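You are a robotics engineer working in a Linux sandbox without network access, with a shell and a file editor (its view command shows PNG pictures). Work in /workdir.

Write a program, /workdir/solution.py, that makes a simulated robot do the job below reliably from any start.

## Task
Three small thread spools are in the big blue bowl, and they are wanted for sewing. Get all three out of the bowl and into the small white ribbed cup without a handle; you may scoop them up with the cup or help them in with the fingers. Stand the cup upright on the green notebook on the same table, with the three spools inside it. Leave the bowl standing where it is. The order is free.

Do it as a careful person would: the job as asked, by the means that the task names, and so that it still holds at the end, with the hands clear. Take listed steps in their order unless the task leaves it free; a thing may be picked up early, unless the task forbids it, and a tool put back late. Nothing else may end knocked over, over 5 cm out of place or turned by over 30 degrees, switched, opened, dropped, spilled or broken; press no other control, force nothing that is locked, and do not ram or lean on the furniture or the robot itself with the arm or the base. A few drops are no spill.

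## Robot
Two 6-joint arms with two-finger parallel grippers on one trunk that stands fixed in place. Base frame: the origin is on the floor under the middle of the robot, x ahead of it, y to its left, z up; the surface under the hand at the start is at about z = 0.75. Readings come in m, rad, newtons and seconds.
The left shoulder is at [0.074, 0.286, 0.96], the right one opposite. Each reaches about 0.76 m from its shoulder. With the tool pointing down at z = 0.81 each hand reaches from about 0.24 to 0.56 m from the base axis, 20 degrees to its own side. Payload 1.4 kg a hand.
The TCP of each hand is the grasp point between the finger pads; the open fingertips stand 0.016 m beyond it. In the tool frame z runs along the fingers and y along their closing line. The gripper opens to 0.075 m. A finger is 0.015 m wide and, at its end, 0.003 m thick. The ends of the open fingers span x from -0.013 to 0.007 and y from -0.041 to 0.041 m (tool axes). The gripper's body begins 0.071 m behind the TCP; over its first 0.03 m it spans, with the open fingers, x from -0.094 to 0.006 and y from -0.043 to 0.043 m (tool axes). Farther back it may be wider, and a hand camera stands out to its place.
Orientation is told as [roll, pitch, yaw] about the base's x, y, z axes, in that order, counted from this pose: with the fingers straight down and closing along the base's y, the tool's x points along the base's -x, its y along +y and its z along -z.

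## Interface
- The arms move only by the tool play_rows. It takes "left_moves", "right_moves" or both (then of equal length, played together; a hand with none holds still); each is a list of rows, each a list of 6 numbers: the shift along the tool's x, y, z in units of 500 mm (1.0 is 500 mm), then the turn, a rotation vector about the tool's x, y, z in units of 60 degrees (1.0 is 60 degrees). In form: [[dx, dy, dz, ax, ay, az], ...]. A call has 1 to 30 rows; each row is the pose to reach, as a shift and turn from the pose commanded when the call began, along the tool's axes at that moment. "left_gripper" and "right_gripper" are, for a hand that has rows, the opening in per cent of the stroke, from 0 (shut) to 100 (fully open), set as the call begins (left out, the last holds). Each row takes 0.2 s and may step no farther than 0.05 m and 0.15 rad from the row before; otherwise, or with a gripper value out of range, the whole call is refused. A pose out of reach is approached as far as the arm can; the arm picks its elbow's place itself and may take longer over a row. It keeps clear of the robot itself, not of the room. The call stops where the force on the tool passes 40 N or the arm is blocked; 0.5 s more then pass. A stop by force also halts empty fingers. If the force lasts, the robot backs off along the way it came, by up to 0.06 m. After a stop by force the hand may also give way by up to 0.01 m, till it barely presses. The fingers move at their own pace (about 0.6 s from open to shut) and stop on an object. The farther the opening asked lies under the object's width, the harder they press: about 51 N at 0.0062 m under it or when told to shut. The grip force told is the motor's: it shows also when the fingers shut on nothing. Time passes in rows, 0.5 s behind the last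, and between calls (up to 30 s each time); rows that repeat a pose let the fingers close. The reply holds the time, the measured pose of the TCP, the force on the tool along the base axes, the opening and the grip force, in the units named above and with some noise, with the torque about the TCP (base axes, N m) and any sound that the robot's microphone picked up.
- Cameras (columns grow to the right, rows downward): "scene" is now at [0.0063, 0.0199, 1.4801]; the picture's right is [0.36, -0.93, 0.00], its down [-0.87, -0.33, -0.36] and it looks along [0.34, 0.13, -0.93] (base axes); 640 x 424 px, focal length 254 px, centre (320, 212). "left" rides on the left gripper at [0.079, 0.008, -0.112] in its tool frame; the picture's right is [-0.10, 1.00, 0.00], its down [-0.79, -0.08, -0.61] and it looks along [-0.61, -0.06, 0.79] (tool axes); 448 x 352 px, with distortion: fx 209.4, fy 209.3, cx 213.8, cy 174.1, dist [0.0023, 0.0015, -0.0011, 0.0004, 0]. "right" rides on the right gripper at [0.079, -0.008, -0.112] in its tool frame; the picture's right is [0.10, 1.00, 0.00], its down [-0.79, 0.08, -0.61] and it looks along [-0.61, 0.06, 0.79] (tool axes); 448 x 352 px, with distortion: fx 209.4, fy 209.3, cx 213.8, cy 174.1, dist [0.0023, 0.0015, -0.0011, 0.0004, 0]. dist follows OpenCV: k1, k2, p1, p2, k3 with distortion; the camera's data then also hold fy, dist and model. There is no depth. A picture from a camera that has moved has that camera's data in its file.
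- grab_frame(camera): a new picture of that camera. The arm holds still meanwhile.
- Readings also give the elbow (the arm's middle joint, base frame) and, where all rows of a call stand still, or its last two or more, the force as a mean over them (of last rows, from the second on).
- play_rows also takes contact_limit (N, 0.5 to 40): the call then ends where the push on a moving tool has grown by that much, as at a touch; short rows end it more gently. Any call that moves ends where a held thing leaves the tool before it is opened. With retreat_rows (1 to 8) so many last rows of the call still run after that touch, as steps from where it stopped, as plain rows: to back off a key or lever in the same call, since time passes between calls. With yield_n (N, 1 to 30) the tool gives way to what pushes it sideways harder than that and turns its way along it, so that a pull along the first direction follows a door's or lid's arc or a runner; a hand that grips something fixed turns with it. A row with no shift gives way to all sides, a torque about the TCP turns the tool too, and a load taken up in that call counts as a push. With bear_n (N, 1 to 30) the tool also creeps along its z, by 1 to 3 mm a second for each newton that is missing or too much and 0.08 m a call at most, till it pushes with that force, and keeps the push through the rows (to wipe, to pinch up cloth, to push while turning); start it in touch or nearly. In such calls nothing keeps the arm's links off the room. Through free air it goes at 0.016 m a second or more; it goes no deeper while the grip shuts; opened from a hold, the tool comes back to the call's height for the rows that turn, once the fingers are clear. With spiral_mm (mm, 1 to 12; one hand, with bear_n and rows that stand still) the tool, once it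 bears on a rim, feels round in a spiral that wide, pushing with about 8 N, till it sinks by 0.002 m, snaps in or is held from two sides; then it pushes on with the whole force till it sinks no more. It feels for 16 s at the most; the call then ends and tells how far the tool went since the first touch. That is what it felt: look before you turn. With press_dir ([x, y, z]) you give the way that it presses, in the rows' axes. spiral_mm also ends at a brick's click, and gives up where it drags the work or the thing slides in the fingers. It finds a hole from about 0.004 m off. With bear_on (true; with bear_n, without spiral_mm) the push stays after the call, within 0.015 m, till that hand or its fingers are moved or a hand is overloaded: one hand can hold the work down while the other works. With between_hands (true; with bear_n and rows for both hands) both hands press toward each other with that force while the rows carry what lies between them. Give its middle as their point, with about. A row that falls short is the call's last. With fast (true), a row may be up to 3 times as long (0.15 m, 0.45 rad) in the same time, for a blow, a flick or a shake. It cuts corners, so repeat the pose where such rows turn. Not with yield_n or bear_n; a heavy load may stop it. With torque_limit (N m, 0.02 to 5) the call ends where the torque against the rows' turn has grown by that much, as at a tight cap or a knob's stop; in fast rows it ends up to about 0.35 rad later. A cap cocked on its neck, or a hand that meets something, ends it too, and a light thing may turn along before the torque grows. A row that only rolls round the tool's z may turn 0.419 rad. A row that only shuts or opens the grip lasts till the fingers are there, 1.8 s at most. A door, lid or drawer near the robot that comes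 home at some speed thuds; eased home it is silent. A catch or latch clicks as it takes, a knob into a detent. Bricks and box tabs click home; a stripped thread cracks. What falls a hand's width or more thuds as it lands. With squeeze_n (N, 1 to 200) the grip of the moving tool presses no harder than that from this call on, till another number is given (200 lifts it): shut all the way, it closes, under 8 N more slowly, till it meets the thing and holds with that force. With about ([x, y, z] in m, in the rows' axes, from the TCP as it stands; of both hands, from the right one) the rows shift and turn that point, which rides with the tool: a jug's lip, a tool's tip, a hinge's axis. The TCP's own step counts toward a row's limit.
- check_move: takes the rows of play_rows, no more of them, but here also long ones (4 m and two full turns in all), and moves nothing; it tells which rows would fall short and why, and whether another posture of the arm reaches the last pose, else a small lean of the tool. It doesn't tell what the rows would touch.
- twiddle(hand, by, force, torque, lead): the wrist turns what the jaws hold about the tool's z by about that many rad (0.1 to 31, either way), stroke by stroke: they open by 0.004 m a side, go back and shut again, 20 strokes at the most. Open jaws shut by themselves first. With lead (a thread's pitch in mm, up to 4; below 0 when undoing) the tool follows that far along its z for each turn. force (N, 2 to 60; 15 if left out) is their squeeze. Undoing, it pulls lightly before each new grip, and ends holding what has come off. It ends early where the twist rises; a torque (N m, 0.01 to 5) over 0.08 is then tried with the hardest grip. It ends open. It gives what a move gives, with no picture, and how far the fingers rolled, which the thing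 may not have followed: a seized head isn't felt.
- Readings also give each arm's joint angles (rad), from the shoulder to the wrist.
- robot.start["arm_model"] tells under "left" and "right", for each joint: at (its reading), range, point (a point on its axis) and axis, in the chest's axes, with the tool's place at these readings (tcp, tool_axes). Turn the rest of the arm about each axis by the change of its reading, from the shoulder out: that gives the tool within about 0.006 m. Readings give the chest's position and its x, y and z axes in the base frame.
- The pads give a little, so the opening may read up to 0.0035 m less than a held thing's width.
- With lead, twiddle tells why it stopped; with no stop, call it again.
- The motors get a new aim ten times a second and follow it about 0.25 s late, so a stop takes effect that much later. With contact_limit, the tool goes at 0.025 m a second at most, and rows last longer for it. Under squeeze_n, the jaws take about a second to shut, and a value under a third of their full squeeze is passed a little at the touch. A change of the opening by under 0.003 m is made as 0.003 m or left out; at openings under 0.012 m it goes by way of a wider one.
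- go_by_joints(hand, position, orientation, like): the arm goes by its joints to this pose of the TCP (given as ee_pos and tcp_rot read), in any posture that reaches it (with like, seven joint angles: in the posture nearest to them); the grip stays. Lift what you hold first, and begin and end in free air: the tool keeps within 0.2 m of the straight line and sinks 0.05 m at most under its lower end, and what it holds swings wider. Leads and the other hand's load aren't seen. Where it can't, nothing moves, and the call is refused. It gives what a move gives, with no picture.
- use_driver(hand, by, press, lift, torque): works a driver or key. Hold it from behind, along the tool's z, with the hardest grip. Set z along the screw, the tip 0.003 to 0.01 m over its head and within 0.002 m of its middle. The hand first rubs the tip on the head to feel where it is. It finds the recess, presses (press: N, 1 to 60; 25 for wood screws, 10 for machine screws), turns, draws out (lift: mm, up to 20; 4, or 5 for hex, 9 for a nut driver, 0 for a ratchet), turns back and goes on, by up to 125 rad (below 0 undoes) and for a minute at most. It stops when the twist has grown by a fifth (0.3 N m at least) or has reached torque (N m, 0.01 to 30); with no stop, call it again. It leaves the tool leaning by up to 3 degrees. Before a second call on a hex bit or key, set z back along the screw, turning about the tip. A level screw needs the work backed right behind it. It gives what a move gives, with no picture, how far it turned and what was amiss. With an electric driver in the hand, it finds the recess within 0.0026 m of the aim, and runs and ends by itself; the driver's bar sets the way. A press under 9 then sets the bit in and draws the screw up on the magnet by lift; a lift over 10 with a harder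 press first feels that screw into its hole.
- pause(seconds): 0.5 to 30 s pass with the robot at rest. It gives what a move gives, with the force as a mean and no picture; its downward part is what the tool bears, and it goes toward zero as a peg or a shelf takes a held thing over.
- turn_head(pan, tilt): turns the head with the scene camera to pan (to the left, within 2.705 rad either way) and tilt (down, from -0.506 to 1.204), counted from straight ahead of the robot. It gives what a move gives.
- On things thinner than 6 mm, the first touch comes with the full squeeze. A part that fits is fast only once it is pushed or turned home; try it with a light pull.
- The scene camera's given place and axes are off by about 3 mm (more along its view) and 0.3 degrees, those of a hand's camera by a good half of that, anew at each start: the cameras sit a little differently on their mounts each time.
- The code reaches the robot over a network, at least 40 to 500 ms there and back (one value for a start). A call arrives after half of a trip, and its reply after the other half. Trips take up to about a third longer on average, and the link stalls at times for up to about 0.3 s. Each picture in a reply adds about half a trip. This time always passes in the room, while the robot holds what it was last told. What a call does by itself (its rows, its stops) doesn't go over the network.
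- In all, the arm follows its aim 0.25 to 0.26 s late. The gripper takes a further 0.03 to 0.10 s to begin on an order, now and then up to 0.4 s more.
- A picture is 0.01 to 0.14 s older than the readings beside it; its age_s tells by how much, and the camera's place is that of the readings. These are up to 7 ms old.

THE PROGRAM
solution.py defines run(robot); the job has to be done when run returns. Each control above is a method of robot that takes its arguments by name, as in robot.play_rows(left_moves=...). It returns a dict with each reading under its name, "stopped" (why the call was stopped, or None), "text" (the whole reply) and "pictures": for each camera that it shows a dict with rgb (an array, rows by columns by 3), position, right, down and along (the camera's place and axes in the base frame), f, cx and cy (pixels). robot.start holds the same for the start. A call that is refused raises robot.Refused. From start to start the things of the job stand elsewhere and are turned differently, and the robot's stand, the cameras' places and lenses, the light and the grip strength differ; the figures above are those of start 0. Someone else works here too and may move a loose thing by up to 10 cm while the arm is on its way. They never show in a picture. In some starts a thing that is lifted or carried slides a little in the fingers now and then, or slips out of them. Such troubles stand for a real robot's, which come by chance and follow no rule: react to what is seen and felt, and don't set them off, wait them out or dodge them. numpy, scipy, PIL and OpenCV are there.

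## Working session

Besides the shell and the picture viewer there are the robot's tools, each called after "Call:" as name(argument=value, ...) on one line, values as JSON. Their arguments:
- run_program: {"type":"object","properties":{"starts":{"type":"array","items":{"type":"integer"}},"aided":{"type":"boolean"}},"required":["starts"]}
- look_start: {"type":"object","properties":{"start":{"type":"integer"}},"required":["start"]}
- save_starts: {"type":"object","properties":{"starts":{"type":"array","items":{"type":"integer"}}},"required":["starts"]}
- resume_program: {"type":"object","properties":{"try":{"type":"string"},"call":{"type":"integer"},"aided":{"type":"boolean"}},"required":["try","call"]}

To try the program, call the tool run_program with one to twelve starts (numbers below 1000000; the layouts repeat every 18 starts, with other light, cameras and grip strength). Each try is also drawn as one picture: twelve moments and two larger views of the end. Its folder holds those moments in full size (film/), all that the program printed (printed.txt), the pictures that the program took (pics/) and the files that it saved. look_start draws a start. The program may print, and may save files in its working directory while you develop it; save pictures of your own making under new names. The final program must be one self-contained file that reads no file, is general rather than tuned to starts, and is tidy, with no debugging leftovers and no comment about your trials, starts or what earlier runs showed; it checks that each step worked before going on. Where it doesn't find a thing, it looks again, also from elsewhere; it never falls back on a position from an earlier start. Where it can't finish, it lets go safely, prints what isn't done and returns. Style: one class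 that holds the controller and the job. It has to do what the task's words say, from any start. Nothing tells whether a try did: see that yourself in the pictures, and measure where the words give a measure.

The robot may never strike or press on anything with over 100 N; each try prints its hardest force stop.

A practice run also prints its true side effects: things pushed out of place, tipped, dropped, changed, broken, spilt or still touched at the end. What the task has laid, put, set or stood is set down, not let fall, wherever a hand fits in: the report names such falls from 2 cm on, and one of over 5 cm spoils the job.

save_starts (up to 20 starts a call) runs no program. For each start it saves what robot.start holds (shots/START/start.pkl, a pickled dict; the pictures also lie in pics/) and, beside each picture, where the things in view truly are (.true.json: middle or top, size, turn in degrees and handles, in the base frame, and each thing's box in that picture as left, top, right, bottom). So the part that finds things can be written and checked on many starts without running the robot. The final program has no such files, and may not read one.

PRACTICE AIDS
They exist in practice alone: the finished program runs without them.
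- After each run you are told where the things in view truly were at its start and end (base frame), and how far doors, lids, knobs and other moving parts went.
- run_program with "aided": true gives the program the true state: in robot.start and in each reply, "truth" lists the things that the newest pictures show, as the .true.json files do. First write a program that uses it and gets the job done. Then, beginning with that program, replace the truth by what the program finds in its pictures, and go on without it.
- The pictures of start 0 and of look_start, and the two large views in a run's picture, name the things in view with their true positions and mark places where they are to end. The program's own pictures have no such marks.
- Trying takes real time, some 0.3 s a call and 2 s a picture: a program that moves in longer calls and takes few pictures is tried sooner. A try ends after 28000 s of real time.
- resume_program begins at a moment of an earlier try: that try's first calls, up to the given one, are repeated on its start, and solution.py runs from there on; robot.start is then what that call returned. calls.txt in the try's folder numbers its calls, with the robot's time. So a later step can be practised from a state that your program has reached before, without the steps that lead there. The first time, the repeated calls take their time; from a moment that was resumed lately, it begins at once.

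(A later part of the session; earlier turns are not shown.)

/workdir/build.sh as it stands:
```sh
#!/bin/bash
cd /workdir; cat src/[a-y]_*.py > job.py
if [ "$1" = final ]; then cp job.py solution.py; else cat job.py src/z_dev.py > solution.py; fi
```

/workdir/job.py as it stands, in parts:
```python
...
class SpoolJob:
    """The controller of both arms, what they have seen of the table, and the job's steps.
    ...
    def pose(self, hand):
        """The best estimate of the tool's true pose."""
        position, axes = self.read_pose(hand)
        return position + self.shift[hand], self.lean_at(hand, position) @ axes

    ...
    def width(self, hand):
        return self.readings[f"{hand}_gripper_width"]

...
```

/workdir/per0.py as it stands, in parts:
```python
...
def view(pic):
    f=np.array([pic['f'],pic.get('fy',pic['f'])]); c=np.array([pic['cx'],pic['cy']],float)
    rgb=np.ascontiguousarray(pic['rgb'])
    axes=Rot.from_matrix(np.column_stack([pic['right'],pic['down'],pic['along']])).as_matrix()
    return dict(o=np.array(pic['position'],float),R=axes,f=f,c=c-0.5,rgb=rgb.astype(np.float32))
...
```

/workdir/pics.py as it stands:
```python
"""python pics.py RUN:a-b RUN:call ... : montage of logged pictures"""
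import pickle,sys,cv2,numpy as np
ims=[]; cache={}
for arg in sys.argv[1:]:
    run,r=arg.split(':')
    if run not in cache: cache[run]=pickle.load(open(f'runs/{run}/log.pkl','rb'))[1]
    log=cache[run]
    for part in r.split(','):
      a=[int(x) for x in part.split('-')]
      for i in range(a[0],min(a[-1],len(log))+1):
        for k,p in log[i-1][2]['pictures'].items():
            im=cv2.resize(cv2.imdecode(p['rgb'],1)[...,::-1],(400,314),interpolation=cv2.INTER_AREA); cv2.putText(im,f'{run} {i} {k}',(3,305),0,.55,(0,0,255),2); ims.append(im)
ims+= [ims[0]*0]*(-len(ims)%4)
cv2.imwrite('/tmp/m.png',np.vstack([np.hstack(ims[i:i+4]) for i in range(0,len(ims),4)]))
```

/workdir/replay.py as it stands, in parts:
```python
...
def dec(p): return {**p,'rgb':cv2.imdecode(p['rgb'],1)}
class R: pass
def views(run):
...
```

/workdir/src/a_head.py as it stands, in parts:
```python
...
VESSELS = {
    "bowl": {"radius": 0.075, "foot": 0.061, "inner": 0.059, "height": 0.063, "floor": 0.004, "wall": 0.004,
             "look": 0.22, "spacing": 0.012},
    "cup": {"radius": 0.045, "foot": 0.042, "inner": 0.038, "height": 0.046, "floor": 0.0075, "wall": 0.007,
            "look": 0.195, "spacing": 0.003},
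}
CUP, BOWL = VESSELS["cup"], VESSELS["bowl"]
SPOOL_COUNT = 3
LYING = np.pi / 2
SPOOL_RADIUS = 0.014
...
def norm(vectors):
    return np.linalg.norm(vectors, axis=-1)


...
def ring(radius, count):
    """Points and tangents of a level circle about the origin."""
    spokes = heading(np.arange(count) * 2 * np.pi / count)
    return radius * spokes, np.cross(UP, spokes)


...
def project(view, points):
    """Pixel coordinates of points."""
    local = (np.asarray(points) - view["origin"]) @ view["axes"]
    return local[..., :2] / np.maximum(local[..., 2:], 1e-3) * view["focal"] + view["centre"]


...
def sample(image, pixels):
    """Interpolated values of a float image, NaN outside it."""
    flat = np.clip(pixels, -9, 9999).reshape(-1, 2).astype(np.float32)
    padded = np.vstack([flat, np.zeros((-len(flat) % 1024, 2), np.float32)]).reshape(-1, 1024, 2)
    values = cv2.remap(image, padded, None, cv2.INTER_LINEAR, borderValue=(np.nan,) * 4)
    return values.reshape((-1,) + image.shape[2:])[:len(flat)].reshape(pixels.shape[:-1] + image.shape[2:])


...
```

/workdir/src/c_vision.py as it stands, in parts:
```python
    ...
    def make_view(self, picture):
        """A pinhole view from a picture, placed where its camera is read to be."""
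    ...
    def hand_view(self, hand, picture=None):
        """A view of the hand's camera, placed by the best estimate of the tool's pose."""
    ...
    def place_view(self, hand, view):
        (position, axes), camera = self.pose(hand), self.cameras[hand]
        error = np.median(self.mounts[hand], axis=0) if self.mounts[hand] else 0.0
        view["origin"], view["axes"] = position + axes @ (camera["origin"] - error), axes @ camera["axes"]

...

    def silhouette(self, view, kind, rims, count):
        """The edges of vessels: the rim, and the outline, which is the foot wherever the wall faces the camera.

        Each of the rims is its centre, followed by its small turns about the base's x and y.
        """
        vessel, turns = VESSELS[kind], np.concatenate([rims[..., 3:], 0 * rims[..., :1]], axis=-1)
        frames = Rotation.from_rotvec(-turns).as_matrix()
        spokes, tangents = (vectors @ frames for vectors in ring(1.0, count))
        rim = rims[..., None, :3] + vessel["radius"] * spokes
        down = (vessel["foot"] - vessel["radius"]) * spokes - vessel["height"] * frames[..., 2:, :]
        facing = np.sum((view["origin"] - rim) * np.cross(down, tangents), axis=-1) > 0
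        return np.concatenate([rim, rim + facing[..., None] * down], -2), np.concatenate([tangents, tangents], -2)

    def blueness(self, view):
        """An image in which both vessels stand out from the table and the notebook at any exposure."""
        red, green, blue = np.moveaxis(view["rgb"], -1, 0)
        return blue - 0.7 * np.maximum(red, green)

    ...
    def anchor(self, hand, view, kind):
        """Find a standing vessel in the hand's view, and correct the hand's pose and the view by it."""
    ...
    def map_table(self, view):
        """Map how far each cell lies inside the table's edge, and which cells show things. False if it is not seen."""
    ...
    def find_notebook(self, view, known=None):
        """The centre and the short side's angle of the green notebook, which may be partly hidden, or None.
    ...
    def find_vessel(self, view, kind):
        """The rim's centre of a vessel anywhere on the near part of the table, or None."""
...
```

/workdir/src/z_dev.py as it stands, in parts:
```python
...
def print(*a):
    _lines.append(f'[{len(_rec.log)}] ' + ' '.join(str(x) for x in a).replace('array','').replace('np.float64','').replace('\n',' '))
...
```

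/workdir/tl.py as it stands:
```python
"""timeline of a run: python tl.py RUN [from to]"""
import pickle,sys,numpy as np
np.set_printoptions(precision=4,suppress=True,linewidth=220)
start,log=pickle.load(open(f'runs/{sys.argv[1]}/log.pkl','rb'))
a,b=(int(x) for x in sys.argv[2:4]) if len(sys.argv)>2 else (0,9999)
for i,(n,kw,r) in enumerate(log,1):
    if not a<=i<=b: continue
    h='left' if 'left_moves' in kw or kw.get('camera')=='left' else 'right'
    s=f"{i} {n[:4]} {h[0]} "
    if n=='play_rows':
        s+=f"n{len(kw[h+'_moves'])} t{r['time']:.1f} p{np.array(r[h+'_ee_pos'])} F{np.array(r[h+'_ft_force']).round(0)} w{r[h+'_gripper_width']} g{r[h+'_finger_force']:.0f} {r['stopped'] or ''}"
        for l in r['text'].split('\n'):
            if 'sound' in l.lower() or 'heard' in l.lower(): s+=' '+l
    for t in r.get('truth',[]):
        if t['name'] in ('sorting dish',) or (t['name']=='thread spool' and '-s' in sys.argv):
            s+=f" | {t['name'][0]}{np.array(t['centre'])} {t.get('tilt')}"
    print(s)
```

View /tmp/m.png

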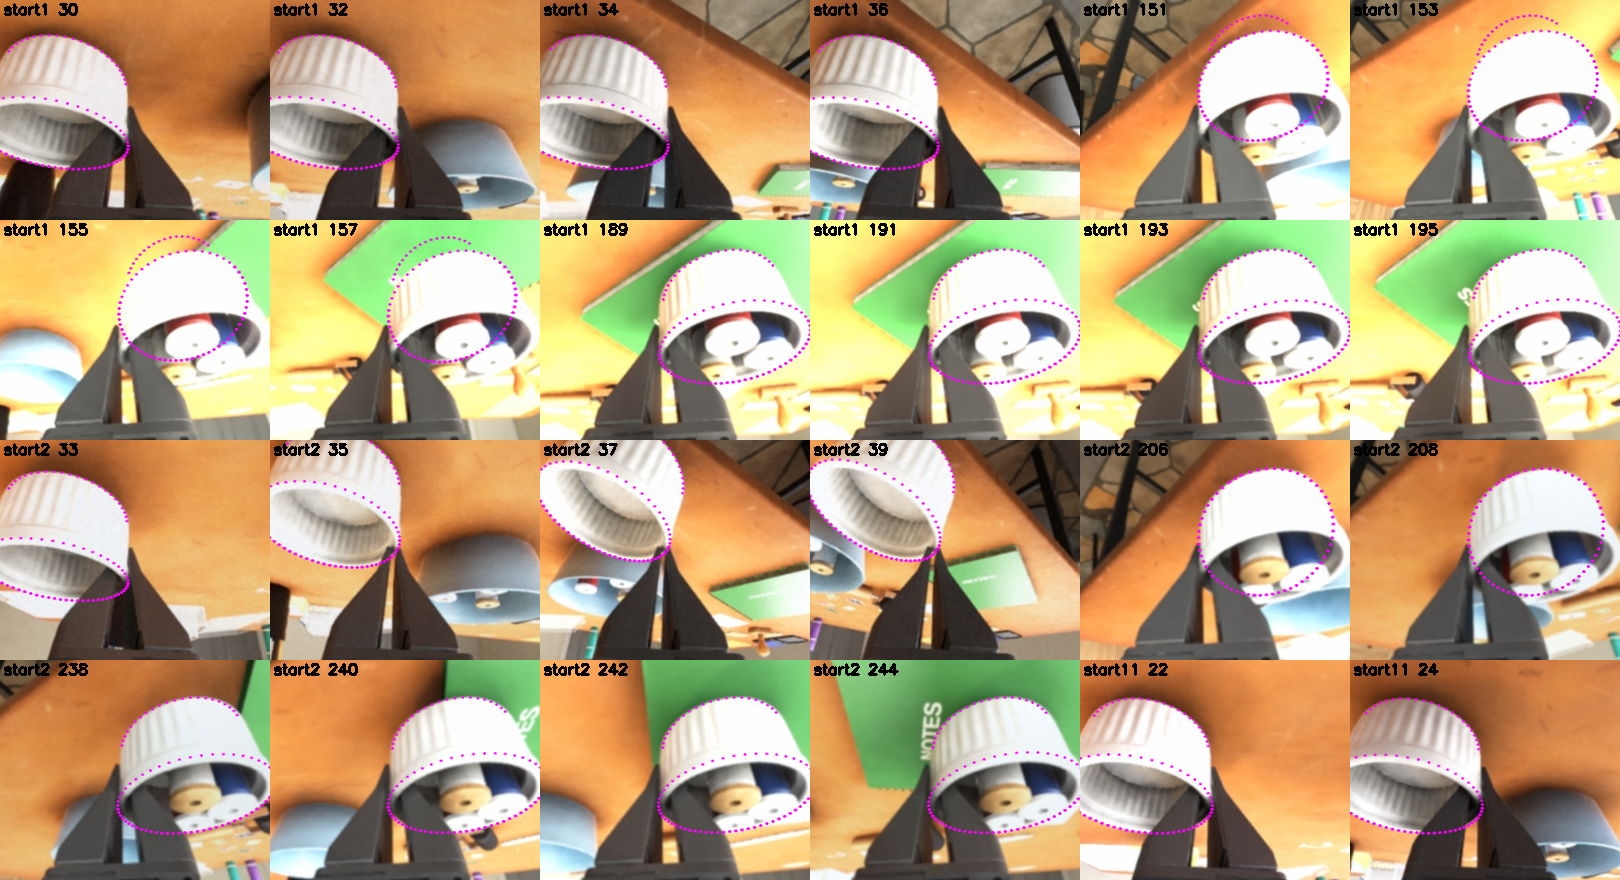

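```bash
cd /workdir && cat > /tmp/lip.py <<'EOF'
import sys
sys.path.insert(0,'/workdir')
from replay import *
out={'cup':[],'bowl':[]}
for run in sys.argv[1:]:
    for i,j,h,pic,tr in views(run):
        if j.readings[h+'_finger_force']>10 and j.width(h)<0.014: continue
        v=j.hand_view(h,pic)
        k=min([k for k in j.rims if j.rims[k] is not None],key=lambda k:norm((j.rims[k]-j.pose(h)[0])[:2])-VESSELS[k]['radius'])
        j.setbacks=10; j.shift[h]=np.zeros(3); j.lean[h]=np.zeros(3); j.place_view(h,v)
        try: j.anchor(h,v,k)
        except RuntimeError: continue
        R0=VESSELS[k]['radius']; rs=np.arange(-0.012,0.0041,0.0005)
        sp,tg=ring(1.0,48); rim=j.rims[k]
        facing=np.sum((v['origin']-rim-R0*sp)*sp,axis=-1)>0.02
        if facing.sum()<8: continue
        B=j.blueness(v); G=v['rgb'].mean(axis=2)
        P=project(v,rim+(R0+rs)[:,None,None]*sp)
        out[k].append([np.nanmedian(sample(I,P)[:,m],axis=1) for I in (B,G) for m in (facing,~facing)])
np.set_printoptions(precision=0,suppress=True,linewidth=250)
for k in out:
    A=np.array(out[k]); print(k,len(A),(rs[1:]+rs[:-1])*500)
    for n,name in enumerate(('B near','B far','G near','G far')):
        D=np.diff(A[:,n],axis=1)
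        for q in (15,50,85): print(name,q,np.nanpercentile(D,q,axis=0).round())
EOF
python3 /tmp/lip.py 009_start1 009_start5 009_start8 009_start11 2>&1 | grep -v Warn
```

```text
cup 66 [-12. -11. -11. -10. -10.  -9.  -9.  -8.  -8.  -7.  -7.  -6.  -6.  -5.  -5.  -4.  -4.  -3.  -3.  -2.  -2.  -1.  -1.  -0.   0.   1.   1.   2.   2.   3.   3.   4.]
B near 15 [ -1.  -1.  -1.  -1.  -0.  -0.  -1.  -1.  -1.  -1.  -0.  -0.   0.   3.   5.   5.   3.   0.  -2.  -4.  -6.  -8. -11. -14. -13. -13.  -9.  -7.  -8.  -6.  -7. -11.]
B near 50 [ 0. -0.  0.  0.  0.  0.  0.  0. -0.  0.  0.  1.  2.  6. 10.  9.  6.  2.  0. -0. -1. -4. -6. -7. -8. -7. -5. -4. -3. -2. -2. -1.]
B near 85 [ 1.  1.  1.  1.  1.  1.  1.  0.  1.  1.  1.  3.  7. 11. 14. 14. 10.  5.  2.  1.  0. -0. -0. -1. -2. -2. -1. -1. -1. -0. -0.  0.]
B far 15 [ -1.  -1.  -1.  -0.  -1.  -1.  -1.  -1.  -1.  -1.   0.   1.   1.   1.   1.   0.   0.  -1.  -2.  -5.  -9. -13. -19. -23. -23. -18. -13.  -9.  -7.  -4.  -3.  -3.]
B far 50 [  0.   0.   1.   0.   0.   0.   0.  -0.   0.   1.   1.   3.   3.   4.   5.   4.   3.   2.  -0.  -3.  -7. -11. -15. -19. -18. -15. -11.  -8.  -5.  -3.  -2.  -1.]
B far 85 [  2.   2.   2.   2.   1.   1.   1.   1.   2.   2.   4.   4.   5.   7.   7.   7.   6.   4.   2.  -1.  -4.  -7. -10. -11. -10.  -7.  -5.  -3.  -2.  -1.  -0.   0.]
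G near 15 [ -2.  -2.  -2.  -2.  -2.  -2.  -2.  -2.  -2.  -2.  -2.  -1.  -0.   5.  15.  15.   8.   1.  -1.  -3.  -6.  -9. -14. -21. -22. -14. -12.  -7.  -5.  -9. -11. -10.]
G near 50 [ -0.  -0.  -1.  -0.  -0.  -1.  -0.  -0.  -1.  -0.   0.   2.   8.  18.  26.  23.  15.   5.   0.  -0.  -1.  -3.  -7.  -9. -11. -10.  -6.  -3.  -3.  -3.  -3.  -3.]
G near 85 [ 3.  3.  2.  2.  2.  2.  2.  2.  1.  2.  4. 10. 20. 33. 36. 40. 25. 13.  5.  1.  0. -0. -0. -0. -1. -3. -2. -0. -0. -1. -0. -0.]
G far 15 [ -2.  -2.  -2.  -1.  -3.  -3.  -4.  -3.  -2.  -2.  -1.   1.   2.   3.   2.   1.   0.  -0.  -1.  -4.  -8. -15. -23. -28. -27. -19. -11.  -5.  -3.  -2.  -1.  -1.]
G far 50 [  1.   0.   1.   2.   0.   0.   0.  -0.   1.   1.   2.   4.   7.  11.  12.  14.  10.   6.   2.  -2.  -5. -11. -16. -21. -20. -14.  -7.  -3.  -1.  -0.  -0.  -0.]
G far 85 [  5.   4.   5.   6.   3.   4.   3.   3.   5.   4.   6.  10.  13.  19.  20.  20.  17.  10.   6.   0.  -2.  -7. -11. -12. -12.  -8.  -4.  -1.   0.   0.   1.   1.]
bowl 26 [-12. -11. -11. -10. -10.  -9.  -9.  -8.  -8.  -7.  -7.  -6.  -6.  -5.  -5.  -4.  -4.  -3.  -3.  -2.  -2.  -1.  -1.  -0.   0.   1.   1.   2.   2.   3.   3.   4.]
B near 15 [ -1.  -1.  -1.  -1.  -1.  -1.  -1.  -1.  -1.  -1.  -0.  -0.  -0.  -0.  -0.  -0.   1.   2.   0.  -2.  -4.  -8. -16. -25. -29. -19. -16. -15. -11.  -8.  -7.  -7.]
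B near 50 [ -0.  -0.  -0.  -0.  -0.  -0.  -0.  -0.  -0.   0.   0.  -0.   0.   0.   0.   1.   3.   5.   4.   0.  -2.  -5. -11. -18. -18. -14.  -9.  -6.  -4.  -3.  -3.  -2.]
B near 85 [  0.   1.   0.   0.   1.   1.   1.   1.   1.   1.   1.   1.   1.   1.   1.   3.   5.  11.   8.   3.   1.  -2.  -7. -11. -11. -10.  -3.  -1.  -1.  -1.  -1.  -1.]
B far 15 [ -0.   0.  -0.  -0.  -0.  -0.  -0.  -0.  -1.  -1.  -1.  -1.  -1.  -1.  -2.  -2.  -3.  -4.  -5.  -4.  -7. -11. -15. -19. -19. -13. -12. -11.  -8.  -6.  -4.  -3.]
B far 50 [  1.   1.   1.   0.   0.   0.   0.   0.   0.   0.  -0.  -0.  -1.  -1.  -1.  -2.  -2.  -3.  -3.  -3.  -5.  -9. -13. -17. -14. -12. -10.  -8.  -7.  -5.  -3.  -2.]
B far 85 [  2.   2.   2.   1.   1.   1.   1.   1.   0.   0.   0.   0.  -0.  -1.  -1.  -1.  -1.  -2.  -1.  -1.  -2.  -7. -11. -15. -11.  -7.  -7.  -6.  -5.  -3.  -2.  -1.]
G near 15 [ -2.  -2.  -2.  -2.  -2.  -2.  -2.  -2.  -2.  -1.  -1.  -1.  -1.  -1.   0.   2.   6.  10.   5.   1.  -7. -11. -19. -32. -26. -14.  -6.  -7.  -6.  -4.  -3.  -6.]
G near 50 [ -1.  -1.  -1.  -1.  -1.  -0.  -0.  -1.  -0.  -0.   1.   1.   0.   1.   2.   5.  13.  19.  12.   5.   0.  -5. -13. -23. -19.  -6.  -3.  -2.  -3.  -1.  -0.  -1.]
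G near 85 [  0.   0.   1.   1.   1.   1.   2.   3.   3.   3.   3.   3.   4.   4.   3.   8.  17.  27.  26.  12.   9.   1. -10. -17. -12.  -3.  -0.   0.  -0.   2.   1.   2.]
G far 15 [  1.   1.   1.   1.   1.   1.   1.   1.   1.   1.   1.   1.   1.   0.   0.   0.  -1.  -2.  -5.  -8.  -5.  -3.  -5.  -7. -11.  -8.  -5.  -3.  -2.  -2.  -1.  -1.]
G far 50 [ 2.  2.  2.  2.  2.  2.  2.  1.  1.  2.  2.  2.  2.  1.  1.  1.  1. -0. -1.  1.  0.  1. -2. -4. -7. -6. -4. -2. -1. -0. -0. -0.]
G far 85 [ 4.  3.  4.  3.  4.  3.  3.  3.  4.  3.  3.  3.  3.  4.  4.  3.  4.  4.  3.  4. 14.  7.  3. -2. -3. -3. -2. -1. -0.  0.  0.  1.]
```

```bash
cd /workdir && cat t_rim.py; python3 - <<'EOF'
p='src/c_vision.py'; s=open(p).read()
a=s.index('    def silhouette('); b=s.index('    def blueness(')
s=s[:a]+'''    def silhouette(self, view, kind, rims, count):
        """The edges of vessels: the rim, and the outline, which is the foot wherever the wall faces the camera.

        Each of the rims is its centre, followed by its small turns about the base's x and y. Of the
        cup's rim the inner edge is taken, as the outer one is white on white.
        """
        vessel, turns = VESSELS[kind], np.concatenate([rims[..., 3:], 0 * rims[..., :1]], axis=-1)
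        frames = Rotation.from_rotvec(-turns).as_matrix()
        spokes, tangents = (vectors @ frames for vectors in ring(1.0, count))
        rim = rims[..., None, :3] + vessel["radius"] * spokes
        down = (vessel["foot"] - vessel["radius"]) * spokes - vessel["height"] * frames[..., 2:, :]
        facing = np.sum((view["origin"] - rim) * np.cross(down, tangents), axis=-1) > 0
        lip = (rim - CUP_LIP * spokes, -tangents) if kind == "cup" else (rim, tangents)
        return np.concatenate([lip[0], rim + facing[..., None] * down], -2), np.concatenate([lip[1], tangents], -2)

'''+s[b:]
open(p,'w').write(s)
p='src/a_head.py'; s=open(p).read()
s=s.replace('SPOOL_COUNT = 3\n','CUP_LIP = 0.0047\nSPOOL_COUNT = 3\n')
open(p,'w').write(s)
EOF
./build.sh; python3 t_held.py 009_start1 006_start2 009_start11; python3 t_survey.py 009_start1 006_start2 009_start8 | grep -v "^  "
```

```text
"""anchor on all logged hand views, from zero correction, and with the vessel 'moved'"""
import sys
from replay import *
rng=np.random.default_rng(0); S={'bowl':[],'cup':[]}; bad=0; D=[]
for run in sys.argv[1:]:
    for i,j,h,pic,tr in views(run):
        before=j.read_pose(h); v=j.hand_view(h,pic)
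        if j.readings[h+'_finger_force']>5 and j.width(h)<.015: continue
        k=min([k for k in j.rims if j.rims[k] is not None],key=lambda k:norm((j.rims[k]-j.pose(h)[0])[:2])-VESSELS[k]['radius'])
        def go():
            j.shift[h]=np.zeros(3); j.lean[h]=np.zeros(3); j.place_view(h,v)
            try: j.anchor(h,v,k)
            except RuntimeError as e: return e
        e=go(); S[k].append(j.support)
        if e or j.support<.58 or abs(j.shift[h][2])>.014: print(run,i,k,e,round(j.support,2),j.shift[h])
        true=j.rims[k]; j.rims[k]=true+rng.uniform(.06,.1)*heading(rng.uniform(0,7))
        if go() is None: print('   push not noticed',run,i,k,round(j.support,2),j.rims[k]-true,j.shift[h])
        j.rims[k]=true
for k in S: print(k,len(S[k]),np.percentile(S[k],[0,5,50]))

009_start1 30 right err z 1.5 tilt 1/1 moved 1.4 sup 0.63
009_start1 32 right err z 0.3 tilt 2/1 moved 0.2 sup 0.59
009_start1 34 right err z 0.3 tilt 1/1 moved 0.3 sup 0.56
009_start1 36 right err z 0.4 tilt 1/1 moved 0.1 sup 0.6
009_start1 151 left err z 0.7 tilt 2/2 moved 2.9 sup 0.54
009_start1 153 left err z -1.7 tilt 1/1 moved 0.3 sup 0.59
009_start1 155 left err z -3.2 tilt 1/1 moved 0.8 sup 0.61
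009_start1 157 left err z -3.9 tilt 1/1 moved 0.7 sup 0.66
009_start1 189 left err z 0.2 tilt 1/1 moved 3.4 sup 0.6
009_start1 191 left err z -0.1 tilt 1/1 moved 0.4 sup 0.59
009_start1 193 left err z -0.6 tilt 1/1 moved 0.1 sup 0.59
009_start1 195 left err z -0.6 tilt 1/1 moved 0.1 sup 0.58
006_start2 33 right err z 1.5 tilt 2/1 moved 4.5 sup 0.6
006_start2 35 right err z 1.5 tilt 2/2 moved 27.9 sup 0.72
006_start2 37 right err z 2.5 tilt 15/15 moved 9.5 sup 0.76
006_start2 39 right err z 3.3 tilt 16/15 moved 0.8 sup 0.74
006_start2 206 left err z 0.5 tilt 1/1 moved 1.1 sup 0.55
006_start2 208 left err z 0.7 tilt 1/0 moved 0.5 sup 0.62
006_start2 238 left err z 1.2 tilt 1/1 moved 2.7 sup 0.6
006_start2 240 left err z 0.2 tilt 1/2 moved 0.2 sup 0.65
006_start2 242 left err z -1.1 tilt 1/1 moved 0.4 sup 0.51
006_start2 244 left err z -0.5 tilt 1/1 moved 0.1 sup 0.5
009_start11 22 right err z 1.4 tilt 1/1 moved 2.0 sup 0.56
009_start11 24 right err z 0.9 tilt 1/1 moved 0.3 sup 0.64
009_start11 26 right err z 1.7 tilt 1/1 moved 0.2 sup 0.58
009_start11 28 right err z 1.1 tilt 1/1 moved 0.1 sup 0.62
009_start11 153 left err z 1.3 tilt 2/2 moved 1.2 sup 0.66
009_start11 155 left err z -0.1 tilt 2/2 moved 0.2 sup 0.64
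009_start11 157 left err z -2.2 tilt 3/3 moved 14.0 sup 0.68
009_start11 159 left err z -4.2 tilt 3/3 moved 0.5 sup 0.7
009_start1 4 [0.003 0.   ] 0.68 [0.0087 0.0029] [0.0105 0.0016] [ 0.416 -0.048  0.75 ] 1.0
009_start1 8 [0.003 0.   ] 0.68 [0.0086 0.0029] [0.0099 0.0015] [ 0.416 -0.048  0.75 ] 1.0
009_start1 44 [0.003 0.   ] 0.68 [0.0086 0.0029] [0.0076 0.0022] [ 0.416 -0.048  0.75 ] 0.9
009_start1 137 [0.003 0.   ] 0.68 [0.0086 0.0028] [0.0075 0.0023] [ 0.416 -0.048  0.75 ] 1.0
009_start1 158 [0.003 0.002] 0.68 [0.0087 0.0031] [0.0458 0.0327] [ 0.416 -0.04   0.75 ] 0.9
009_start1 166 [0.003 0.   ] 0.68 [0.0086 0.0029] [0.0059 0.0037] [ 0.416 -0.048  0.75 ] 1.0
009_start1 170 [0.003 0.   ] 0.68 [0.0085 0.0028] [0.0058 0.0036] [ 0.416 -0.048  0.75 ] 1.0
009_start1 196 [0.003 0.002] 0.68 [0.0086 0.0029] [0.0188 0.0129] [ 0.416 -0.048  0.75 ] 0.9
009_start1 203 [0.003 0.   ] 0.68 [0.0086 0.0031] [0.0058 0.0044] [ 0.416 -0.048  0.75 ] 1.0
009_start1 207 [0.003 0.   ] 0.68 [0.0086 0.003 ] [0.0058 0.0044] [ 0.416 -0.048  0.75 ] 1.0
006_start2 4 [-0.004  0.006] 2.84 [0.0002 0.0055] [-0.0002  0.0054] [ 0.408 -0.008  0.75 ] 1.0
006_start2 47 [-0.004  0.006] 2.84 [0.0002 0.0053] [0.0008 0.0055] [0.408 0.    0.75 ] 1.0
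006_start2 177 [-0.004  0.006] 2.84 [0.0001 0.0052] [0.001  0.0056] [ 0.408 -0.008  0.75 ] 0.9
006_start2 213 [-0.004  0.006] 2.84 [0.0002 0.0052] [0.001  0.0056] [0.408 0.    0.75 ] 1.0
006_start2 217 [-0.004  0.006] 2.84 [0.0003 0.0052] [0.001  0.0057] [ 0.408 -0.008  0.75 ] 1.0
006_start2 253 [-0.004  0.006] 2.84 [0.0003 0.0053] [0.0013 0.0055] [ 0.408 -0.008  0.75 ] 1.0
006_start2 257 [-0.004  0.006] 2.84 [0.0003 0.0052] [0.0014 0.0055] [ 0.408 -0.008  0.75 ] 0.9
009_start8 4 [-0.01   0.002] 0.24 [-0.0044  0.0046] [-0.0041  0.0035] [0.304 0.016 0.75 ] 1.1
009_start8 12 [-0.01   0.002] 0.24 [-0.0045  0.0042] [-0.004   0.0029] [ 0.304 -0.008  0.75 ] 1.0
009_start8 49 [-0.01   0.002] 0.24 [-0.0045  0.0043] [-0.005   0.0051] [0.304 0.016 0.75 ] 1.1
009_start8 163 [-0.01   0.002] 0.24 [-0.0044  0.0045] [-0.0054  0.0054] [0.304 0.016 0.75 ] 1.0
009_start8 188 [-0.008  0.004] 0.24 [-0.0043  0.0045] [0.0073 0.0154] [0.304 0.016 0.75 ] 1.2
009_start8 196 [-0.01   0.004] 0.24 [-0.0043  0.0044] [-0.0044  0.005 ] [0.304 0.016 0.75 ] 1.0
009_start8 200 [-0.01   0.004] 0.24 [-0.0043  0.0045] [-0.0045  0.0051] [0.304 0.016 0.75 ] 1.1
```

```bash
cd /workdir && (python3 t_rim.py 009_start1 009_start5 009_start8 009_start9 > /tmp/a.txt &  python3 t_rim.py 009_start0 009_start7 009_start10 009_start11 > /tmp/b.txt; wait); cat /tmp/a.txt /tmp/b.txt; cat > /tmp/hs.py <<'EOF'
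import sys
sys.path.insert(0,'/workdir')
from replay import *
for run in sys.argv[1:]:
    start,log=pickle.load(open(f'runs/{run}/log.pkl','rb')); r=R(); r.start=start; j=SpoolJob(r); S=[]
    for i,(n,kw,rep) in enumerate(log,1):
        if n!='grab_frame' or kw['camera']!='scene' or max(rep['left_finger_force'],rep['right_finger_force'])>5: continue
        v=j.make_view(dec(rep['pictures']['scene'])); ok=j.map_table(v); j.notebook=j.find_notebook(v); s=[]
        for k in ('bowl','cup'): j.rims[k]=j.find_vessel(v,k); s.append(round(j.support,2))
        S.append(s)
    print(run,*np.array(S).T)
EOF
python3 /tmp/hs.py 009_start{0,1,5,7,8,9,10,11}
```

```text
   push not noticed 009_start1 53 bowl 0.46 [0.0394 0.0467 0.    ] [0.0202 0.0161 0.0193]
009_start1 62 cup None 0.57 [-0.0037  0.0033  0.0022]
009_start1 65 cup None 0.57 [-0.0046  0.0052  0.0025]
009_start8 10 cup None 0.42 [-0.0056 -0.0039  0.0056]
009_start8 125 bowl None 0.86 [0.0113 0.0123 0.0164]
bowl 50 [0.61   0.6518 0.7825]
cup 95 [0.42  0.621 0.805]
bowl 43 [0.68   0.6955 0.74  ]
cup 86 [0.675  0.7162 0.8475]Traceback (most recent call last):
  File "/tmp/hs.py", line 7, in <module>
    if n!='grab_frame' or kw['camera']!='scene' or max(rep['left_finger_force'],rep['right_finger_force'])>5: continue
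                                                       ~~~^^^^^^^^^^^^^^^^^^^^^
KeyError: 'left_finger_force'
```

```bash
cd /workdir && sed -i "s/or max(rep\['left_finger_force'\],rep\['right_finger_force'\])>5/or max(log[i-2][2].get(h+'_finger_force',0) for h in HANDS)>5/" /tmp/hs.py && python3 /tmp/hs.py 009_start{0,1,5,7,8,9,10,11}; python3 show.py 009_start8:10 009_start5:103,105 009_start9:44,46,48 | cut -c1-330; grep -E "^\[(9[5-9]|10[0-9])\]" runs/009_start5/notes.txt | cut -c1-200;  grep -E "^\[(4[0-9]|5[0-9])\]" runs/009_start9/notes.txt | cut -c1-250
```

```text
009_start0 [0.98 1.   1.   1.   0.99 1.  ] [0.52 0.5  0.76 0.41 0.72 0.72]
009_start1 [0.88 0.9  0.84 0.88 0.88 0.91 0.91 0.88 0.88 0.9 ] [0.76 0.76 0.75 0.94 0.49 0.92 0.9  0.57 0.92 0.92]
009_start5 [0.9  0.92 0.9  0.94 0.91 0.92 0.95] [0.6  0.57 0.96 0.98 0.34 0.86 0.86]
009_start7 [0.97 0.94 0.94 0.94 0.96 0.96] [0.6  0.54 0.88 0.44 0.76 0.82]
009_start8 [0.88 0.88 0.88 0.86 0.89 0.89 0.86] [0.58 0.56 0.46 0.78 0.44 0.88 0.88]
009_start9 [0.85 0.84 0.87 0.9  0.92 0.89 0.9 ] [0.72 0.72 0.72 0.87 0.34 0.9  0.9 ]
009_start10 [0.88 0.87 0.89 0.87 0.85 0.85] [0.74 0.7  0.88 0.6  0.88 0.89]
009_start11 [0.88 0.9  0.95 0.93 0.92 0.94] [0.68 0.65 0.8  0.52 0.7  0.72]
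[97] inspect cup [(([ 0.007 , -0.0185, -0.017 ]), ([-0., -0.,  1.])), (([ 0.0124,  0.0132, -0.017 ]), ([-0., -0.,  1.]))]
[99] inspect bowl [(([ 0.0199, -0.0303, -0.0375]), ([ 0., -0.,  1.]))]
[99] loading place [ 0.36  -0.072  0.75 ] cup [ 0.3618 -0.0694  0.796 ] True
[99] pick (([ 0.5206, -0.0829,  0.7755]), ([0., 0., 1.])) gap 0.006051917859898833 1.3918313703870056
[104] home 0.026 [ 0.0034 -0.0001 -0.0335] [-0.0004 -0.0019  0.0009] [-0.0011 -0.0005 -0.0012]
[105] Setback: the spool is not seen where it was.
[108] survey {'bowl': ([ 0.5008, -0.0527,  0.813 ]), 'cup': ([ 0.3618, -0.0697,  0.796 ])} (([0.424, 0.324, 0.763]), (0.6))
[41] inspect cup []
[43] inspect bowl [(([ 0.0213, -0.0295, -0.0375]), ([-0.,  0.,  1.])), (([-0.0293, -0.0001, -0.0375]), ([-0.,  0.,  1.])), (([ 0.02  ,  0.0305, -0.0375]), ([-0.,  0.,  1.]))]
[43] loading place [ 0.368 -0.032  0.75 ] cup [ 0.3683 -0.031   0.796 ] True
[43] pick (([0.4771, 0.0052, 0.7755]), ([0., 0., 1.])) gap 0.005931397495601136 1.101385694113576
[48] home 0.026 [-0.0024  0.0022 -0.0303] [ 0.0059  0.0019 -0.0012] [0.0004 0.0023 0.0013]
[51] home 0.026 [0.0004 0.0023 0.0017] [ 0.0057  0.0017 -0.0015] [-0.0008  0.0001  0.0008]
[53] left 0.01763100276856744 [-0.0018 -0.0008 -0.0176]
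[53] Setback: the fingers did not get round the spool.
[56] survey {'bowl': ([0.5063, 0.0053, 0.813 ]), 'cup': ([ 0.3682, -0.0309,  0.796 ])} (([0.408, 0.24 , 0.763]), (0.08))
[58] inspect cup []Traceback (most recent call last):
  File "/workdir/show.py", line 18, in <module>
    cv2.putText(im,f'{run}:{i}',(3,20),0,.6,(0,0,0),2); tiles.append(im); print(run,i,ok,j.shift[h],np.degrees(j.lean[h]),[(c-j.rims[k],a.round(2)) for c,a in sp])
    ~~~~~~~~~~~^^^^^^^^^^^^^^^^^^^^^^^^^^^^^^^^^^^^^^^
cv2.error: OpenCV(4.12.0) :-1: error: (-5:Bad argument) in function 'putText'
> Overload resolution failed:
>  - Layout of the output array img is incompatible with cv::Mat
>  - Expected Ptr<cv::UMat> for argument 'img'
```

View /tmp/m.png

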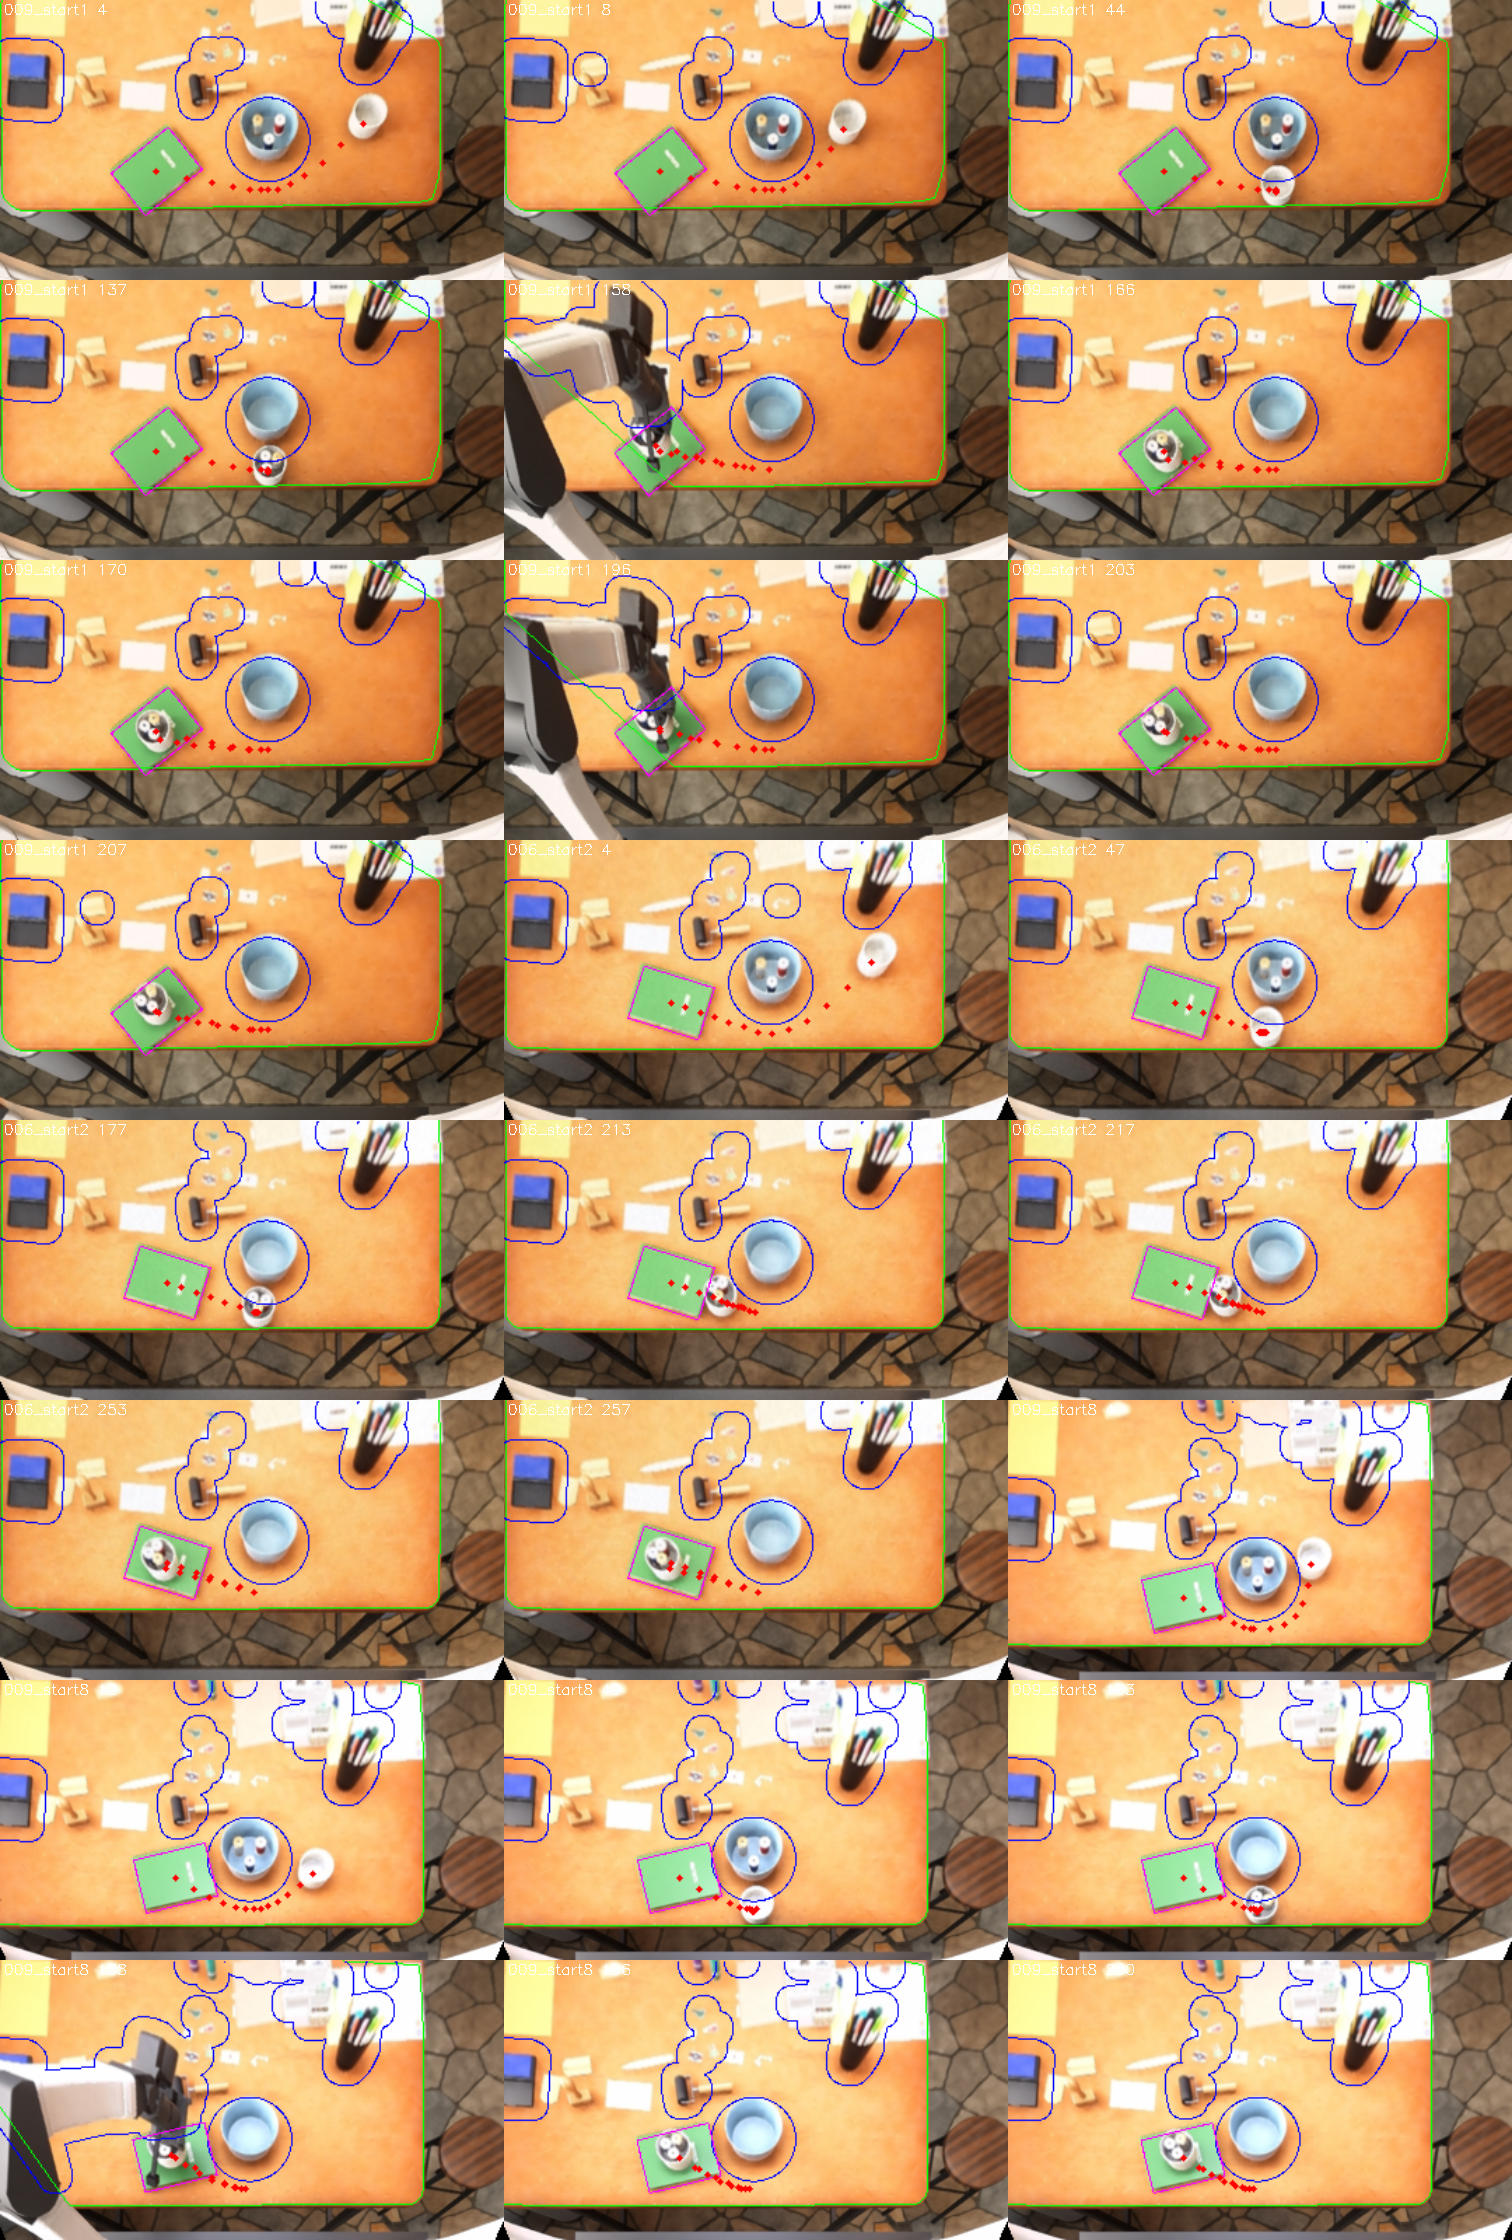

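```bash
cd /workdir && python3 - <<'EOF'
p='src/c_vision.py'; s=open(p).read()
a=s.index('    def silhouette('); b=s.index('    def blueness(')
s=s[:a]+'''    def silhouette(self, view, kind, rims, count):
        """The edges of vessels: the rim, the outline and, of the cup, the rim's inner edge.

        The outline is the foot wherever the wall faces the camera, and the rim elsewhere. Each of
        the rims is given as its centre, followed by its small turns about the base's x and y.
        """
        vessel, turns = VESSELS[kind], np.concatenate([rims[..., 3:], 0 * rims[..., :1]], axis=-1)
        frames = Rotation.from_rotvec(-turns).as_matrix()
        spokes, tangents = (vectors @ frames for vectors in ring(1.0, count))
        rim = rims[..., None, :3] + vessel["radius"] * spokes
        down = (vessel["foot"] - vessel["radius"]) * spokes - vessel["height"] * frames[..., 2:, :]
        facing = np.sum((view["origin"] - rim) * np.cross(down, tangents), axis=-1) > 0
        edges = [(rim, tangents), (rim + facing[..., None] * down, tangents)]
        if kind == "cup":
            edges.append((rim - CUP_LIP * spokes, -tangents))
        return [np.concatenate(part, axis=-2) for part in zip(*edges)]

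'''+s[b:]
open(p,'w').write(s)
EOF
./build.sh; (python3 t_held.py 009_start1 006_start2 009_start11 009_start5 | awk '{printf "%s/%s:%s(%s) ", $2,$6,$8,$12} END {print ""}' > /tmp/a.txt; python3 /tmp/hs.py 009_start{0,5,8} >> /tmp/a.txt) & python3 t_rim.py 009_start1 009_start8 009_start9; wait; cat /tmp/a.txt; python3 pics.py 009_start5:99-106 009_start9:43-54;  python3 tl.py 009_start9 44 54 -s | cut -c1-260
```

```text
   push not noticed 009_start1 53 bowl 0.46 [0.0394 0.0467 0.    ] [0.0202 0.0161 0.0193]
009_start8 10 cup None 0.43 [-0.0052 -0.0037  0.0056]
009_start8 125 bowl None 0.86 [0.0113 0.0123 0.0164]
bowl 37 [0.61  0.642 0.77 ]
cup 73 [0.4333 0.672  0.8067]
30/1.4:1/1(0.65) 32/0.3:1/1(0.62) 34/0.3:1/1(0.58) 36/0.5:1/1(0.63) 151/0.6:2/2(0.46) 153/-1.7:1/1(0.51) 155/-3.3:1/1(0.53) 157/-4.0:1/1(0.6) 189/0.2:1/1(0.54) 191/-0.0:1/1(0.52) 193/-0.7:1/1(0.53) 195/-0.6:0/1(0.5) 33/1.7:2/1(0.56) 35/1.6:2/2(0.76) 37/2.6:15/15(0.77) 39/3.4:16/15(0.75) 206/0.4:1/1(0.48) 208/0.8:1/0(0.57) 238/1.3:1/1(0.56) 240/0.2:1/2(0.61) 242/-1.0:1/1(0.48) 244/-0.5:1/1(0.46) 22/1.3:1/1(0.59) 24/0.9:1/1(0.66) 26/2.0:1/1(0.57) 28/1.2:1/1(0.62) 153/1.2:2/2(0.65) 155/-0.2:2/2(0.61) 157/-2.4:2/3(0.62) 159/-4.2:2/3(0.64) 22/0.1:1/1(0.67) 24/-0.4:1/1(0.65) 26/-0.5:1/1(0.59) 28/0.8:1/1(0.65) 158/1.6:1/2(0.74) 160/0.2:2/2(0.72) 162/-1.2:1/2(0.74) 164/-2.0:1/2(0.67) 
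009_start0 [0.98 1.   1.   1.   0.99 1.  ] [0.62 0.66 0.79 0.54 0.79 0.75]
009_start5 [0.9  0.92 0.9  0.94 0.91 0.92 0.95] [0.71 0.7  0.95 0.99 0.39 0.9  0.91]
009_start8 [0.88 0.88 0.88 0.86 0.89 0.89 0.86] [0.71 0.62 0.6  0.88 0.46 0.88 0.89]
44 play r n3 t73.6 p[ 0.4694 -0.002   0.8556] F[2. 2. 0.] w0.0409 g0  | t[ 0.52  -0.03   0.775] 0 | s[ 0.363 -0.035  0.773] 0 | t[0.52  0.03  0.775] 0 | t[0.47  0.    0.775] 0
45 grab r  | t[ 0.52  -0.03   0.775] 0 | s[ 0.363 -0.035  0.773] 0 | t[0.52  0.03  0.775] 0 | t[0.47  0.    0.775] 0
46 play r n3 t75.8 p[ 0.4682 -0.0005  0.8259] F[-1. -1.  1.] w0.0409 g0  | t[ 0.52  -0.03   0.775] 0 | s[ 0.363 -0.035  0.773] 0 | t[0.52  0.03  0.775] 0 | t[0.47  0.    0.775] 0
47 play r n1 t76.9 p[0.4689 0.0005 0.8258] F[ 8.  6. -2.] w0.0409 g0  | t[ 0.52  -0.03   0.775] 0 | s[ 0.363 -0.035  0.773] 0 | t[0.52  0.03  0.775] 0 | t[0.47  0.    0.775] 0
48 play r n1 t77.9 p[ 0.4666 -0.0021  0.824 ] F[-2. -2. -2.] w0.0409 g0  | t[ 0.52  -0.03   0.775] 0 | s[ 0.363 -0.035  0.773] 0 | t[0.52  0.03  0.775] 0 | t[0.47  0.    0.775] 0
49 grab r  | t[ 0.52  -0.03   0.775] 0 | s[ 0.363 -0.035  0.773] 0 | t[0.52  0.03  0.775] 0 | t[0.47  0.    0.775] 0
50 play r n1 t79.9 p[0.4683 0.0004 0.8266] F[ 0.  0. -2.] w0.0409 g0  | t[ 0.52  -0.03   0.775] 0 | s[ 0.363 -0.035  0.773] 0 | t[0.52  0.03  0.775] 0 | t[0.47  0.    0.775] 0
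51 play r n1 t80.9 p[0.4678 0.0001 0.8249] F[ 6.  4. -1.] w0.0409 g0  | t[ 0.52  -0.03   0.775] 0 | s[ 0.363 -0.035  0.773] 0 | t[0.52  0.03  0.775] 0 | t[0.47  0.    0.775] 0
52 play r n2 t82.1 p[0.4689 0.001  0.8173] F[-0.  0.  2.] w0.0409 g0  | t[ 0.52  -0.03   0.775] 0 | s[ 0.363 -0.035  0.773] 0 | t[0.52  0.03  0.775] 0 | t[0.47  0.    0.775] 0
53 play r n1 t83.2 p[0.4688 0.001  0.8173] F[-1.  0.  1.] w0.0409 g0  | t[ 0.52  -0.03   0.775] 0 | s[ 0.363 -0.035  0.773] 0 | t[0.52  0.03  0.775] 0 | t[0.47  0.    0.775] 0
54 play r n4 t84.9 p[0.4698 0.0011 0.8723] F[-0. -0. -4.] w0.0409 g0  | t[ 0.52  -0.03   0.775] 0 | s[ 0.363 -0.035  0.773] 0 | t[0.52  0.03  0.775] 0 | t[0.47  0.    0.775] 0
```

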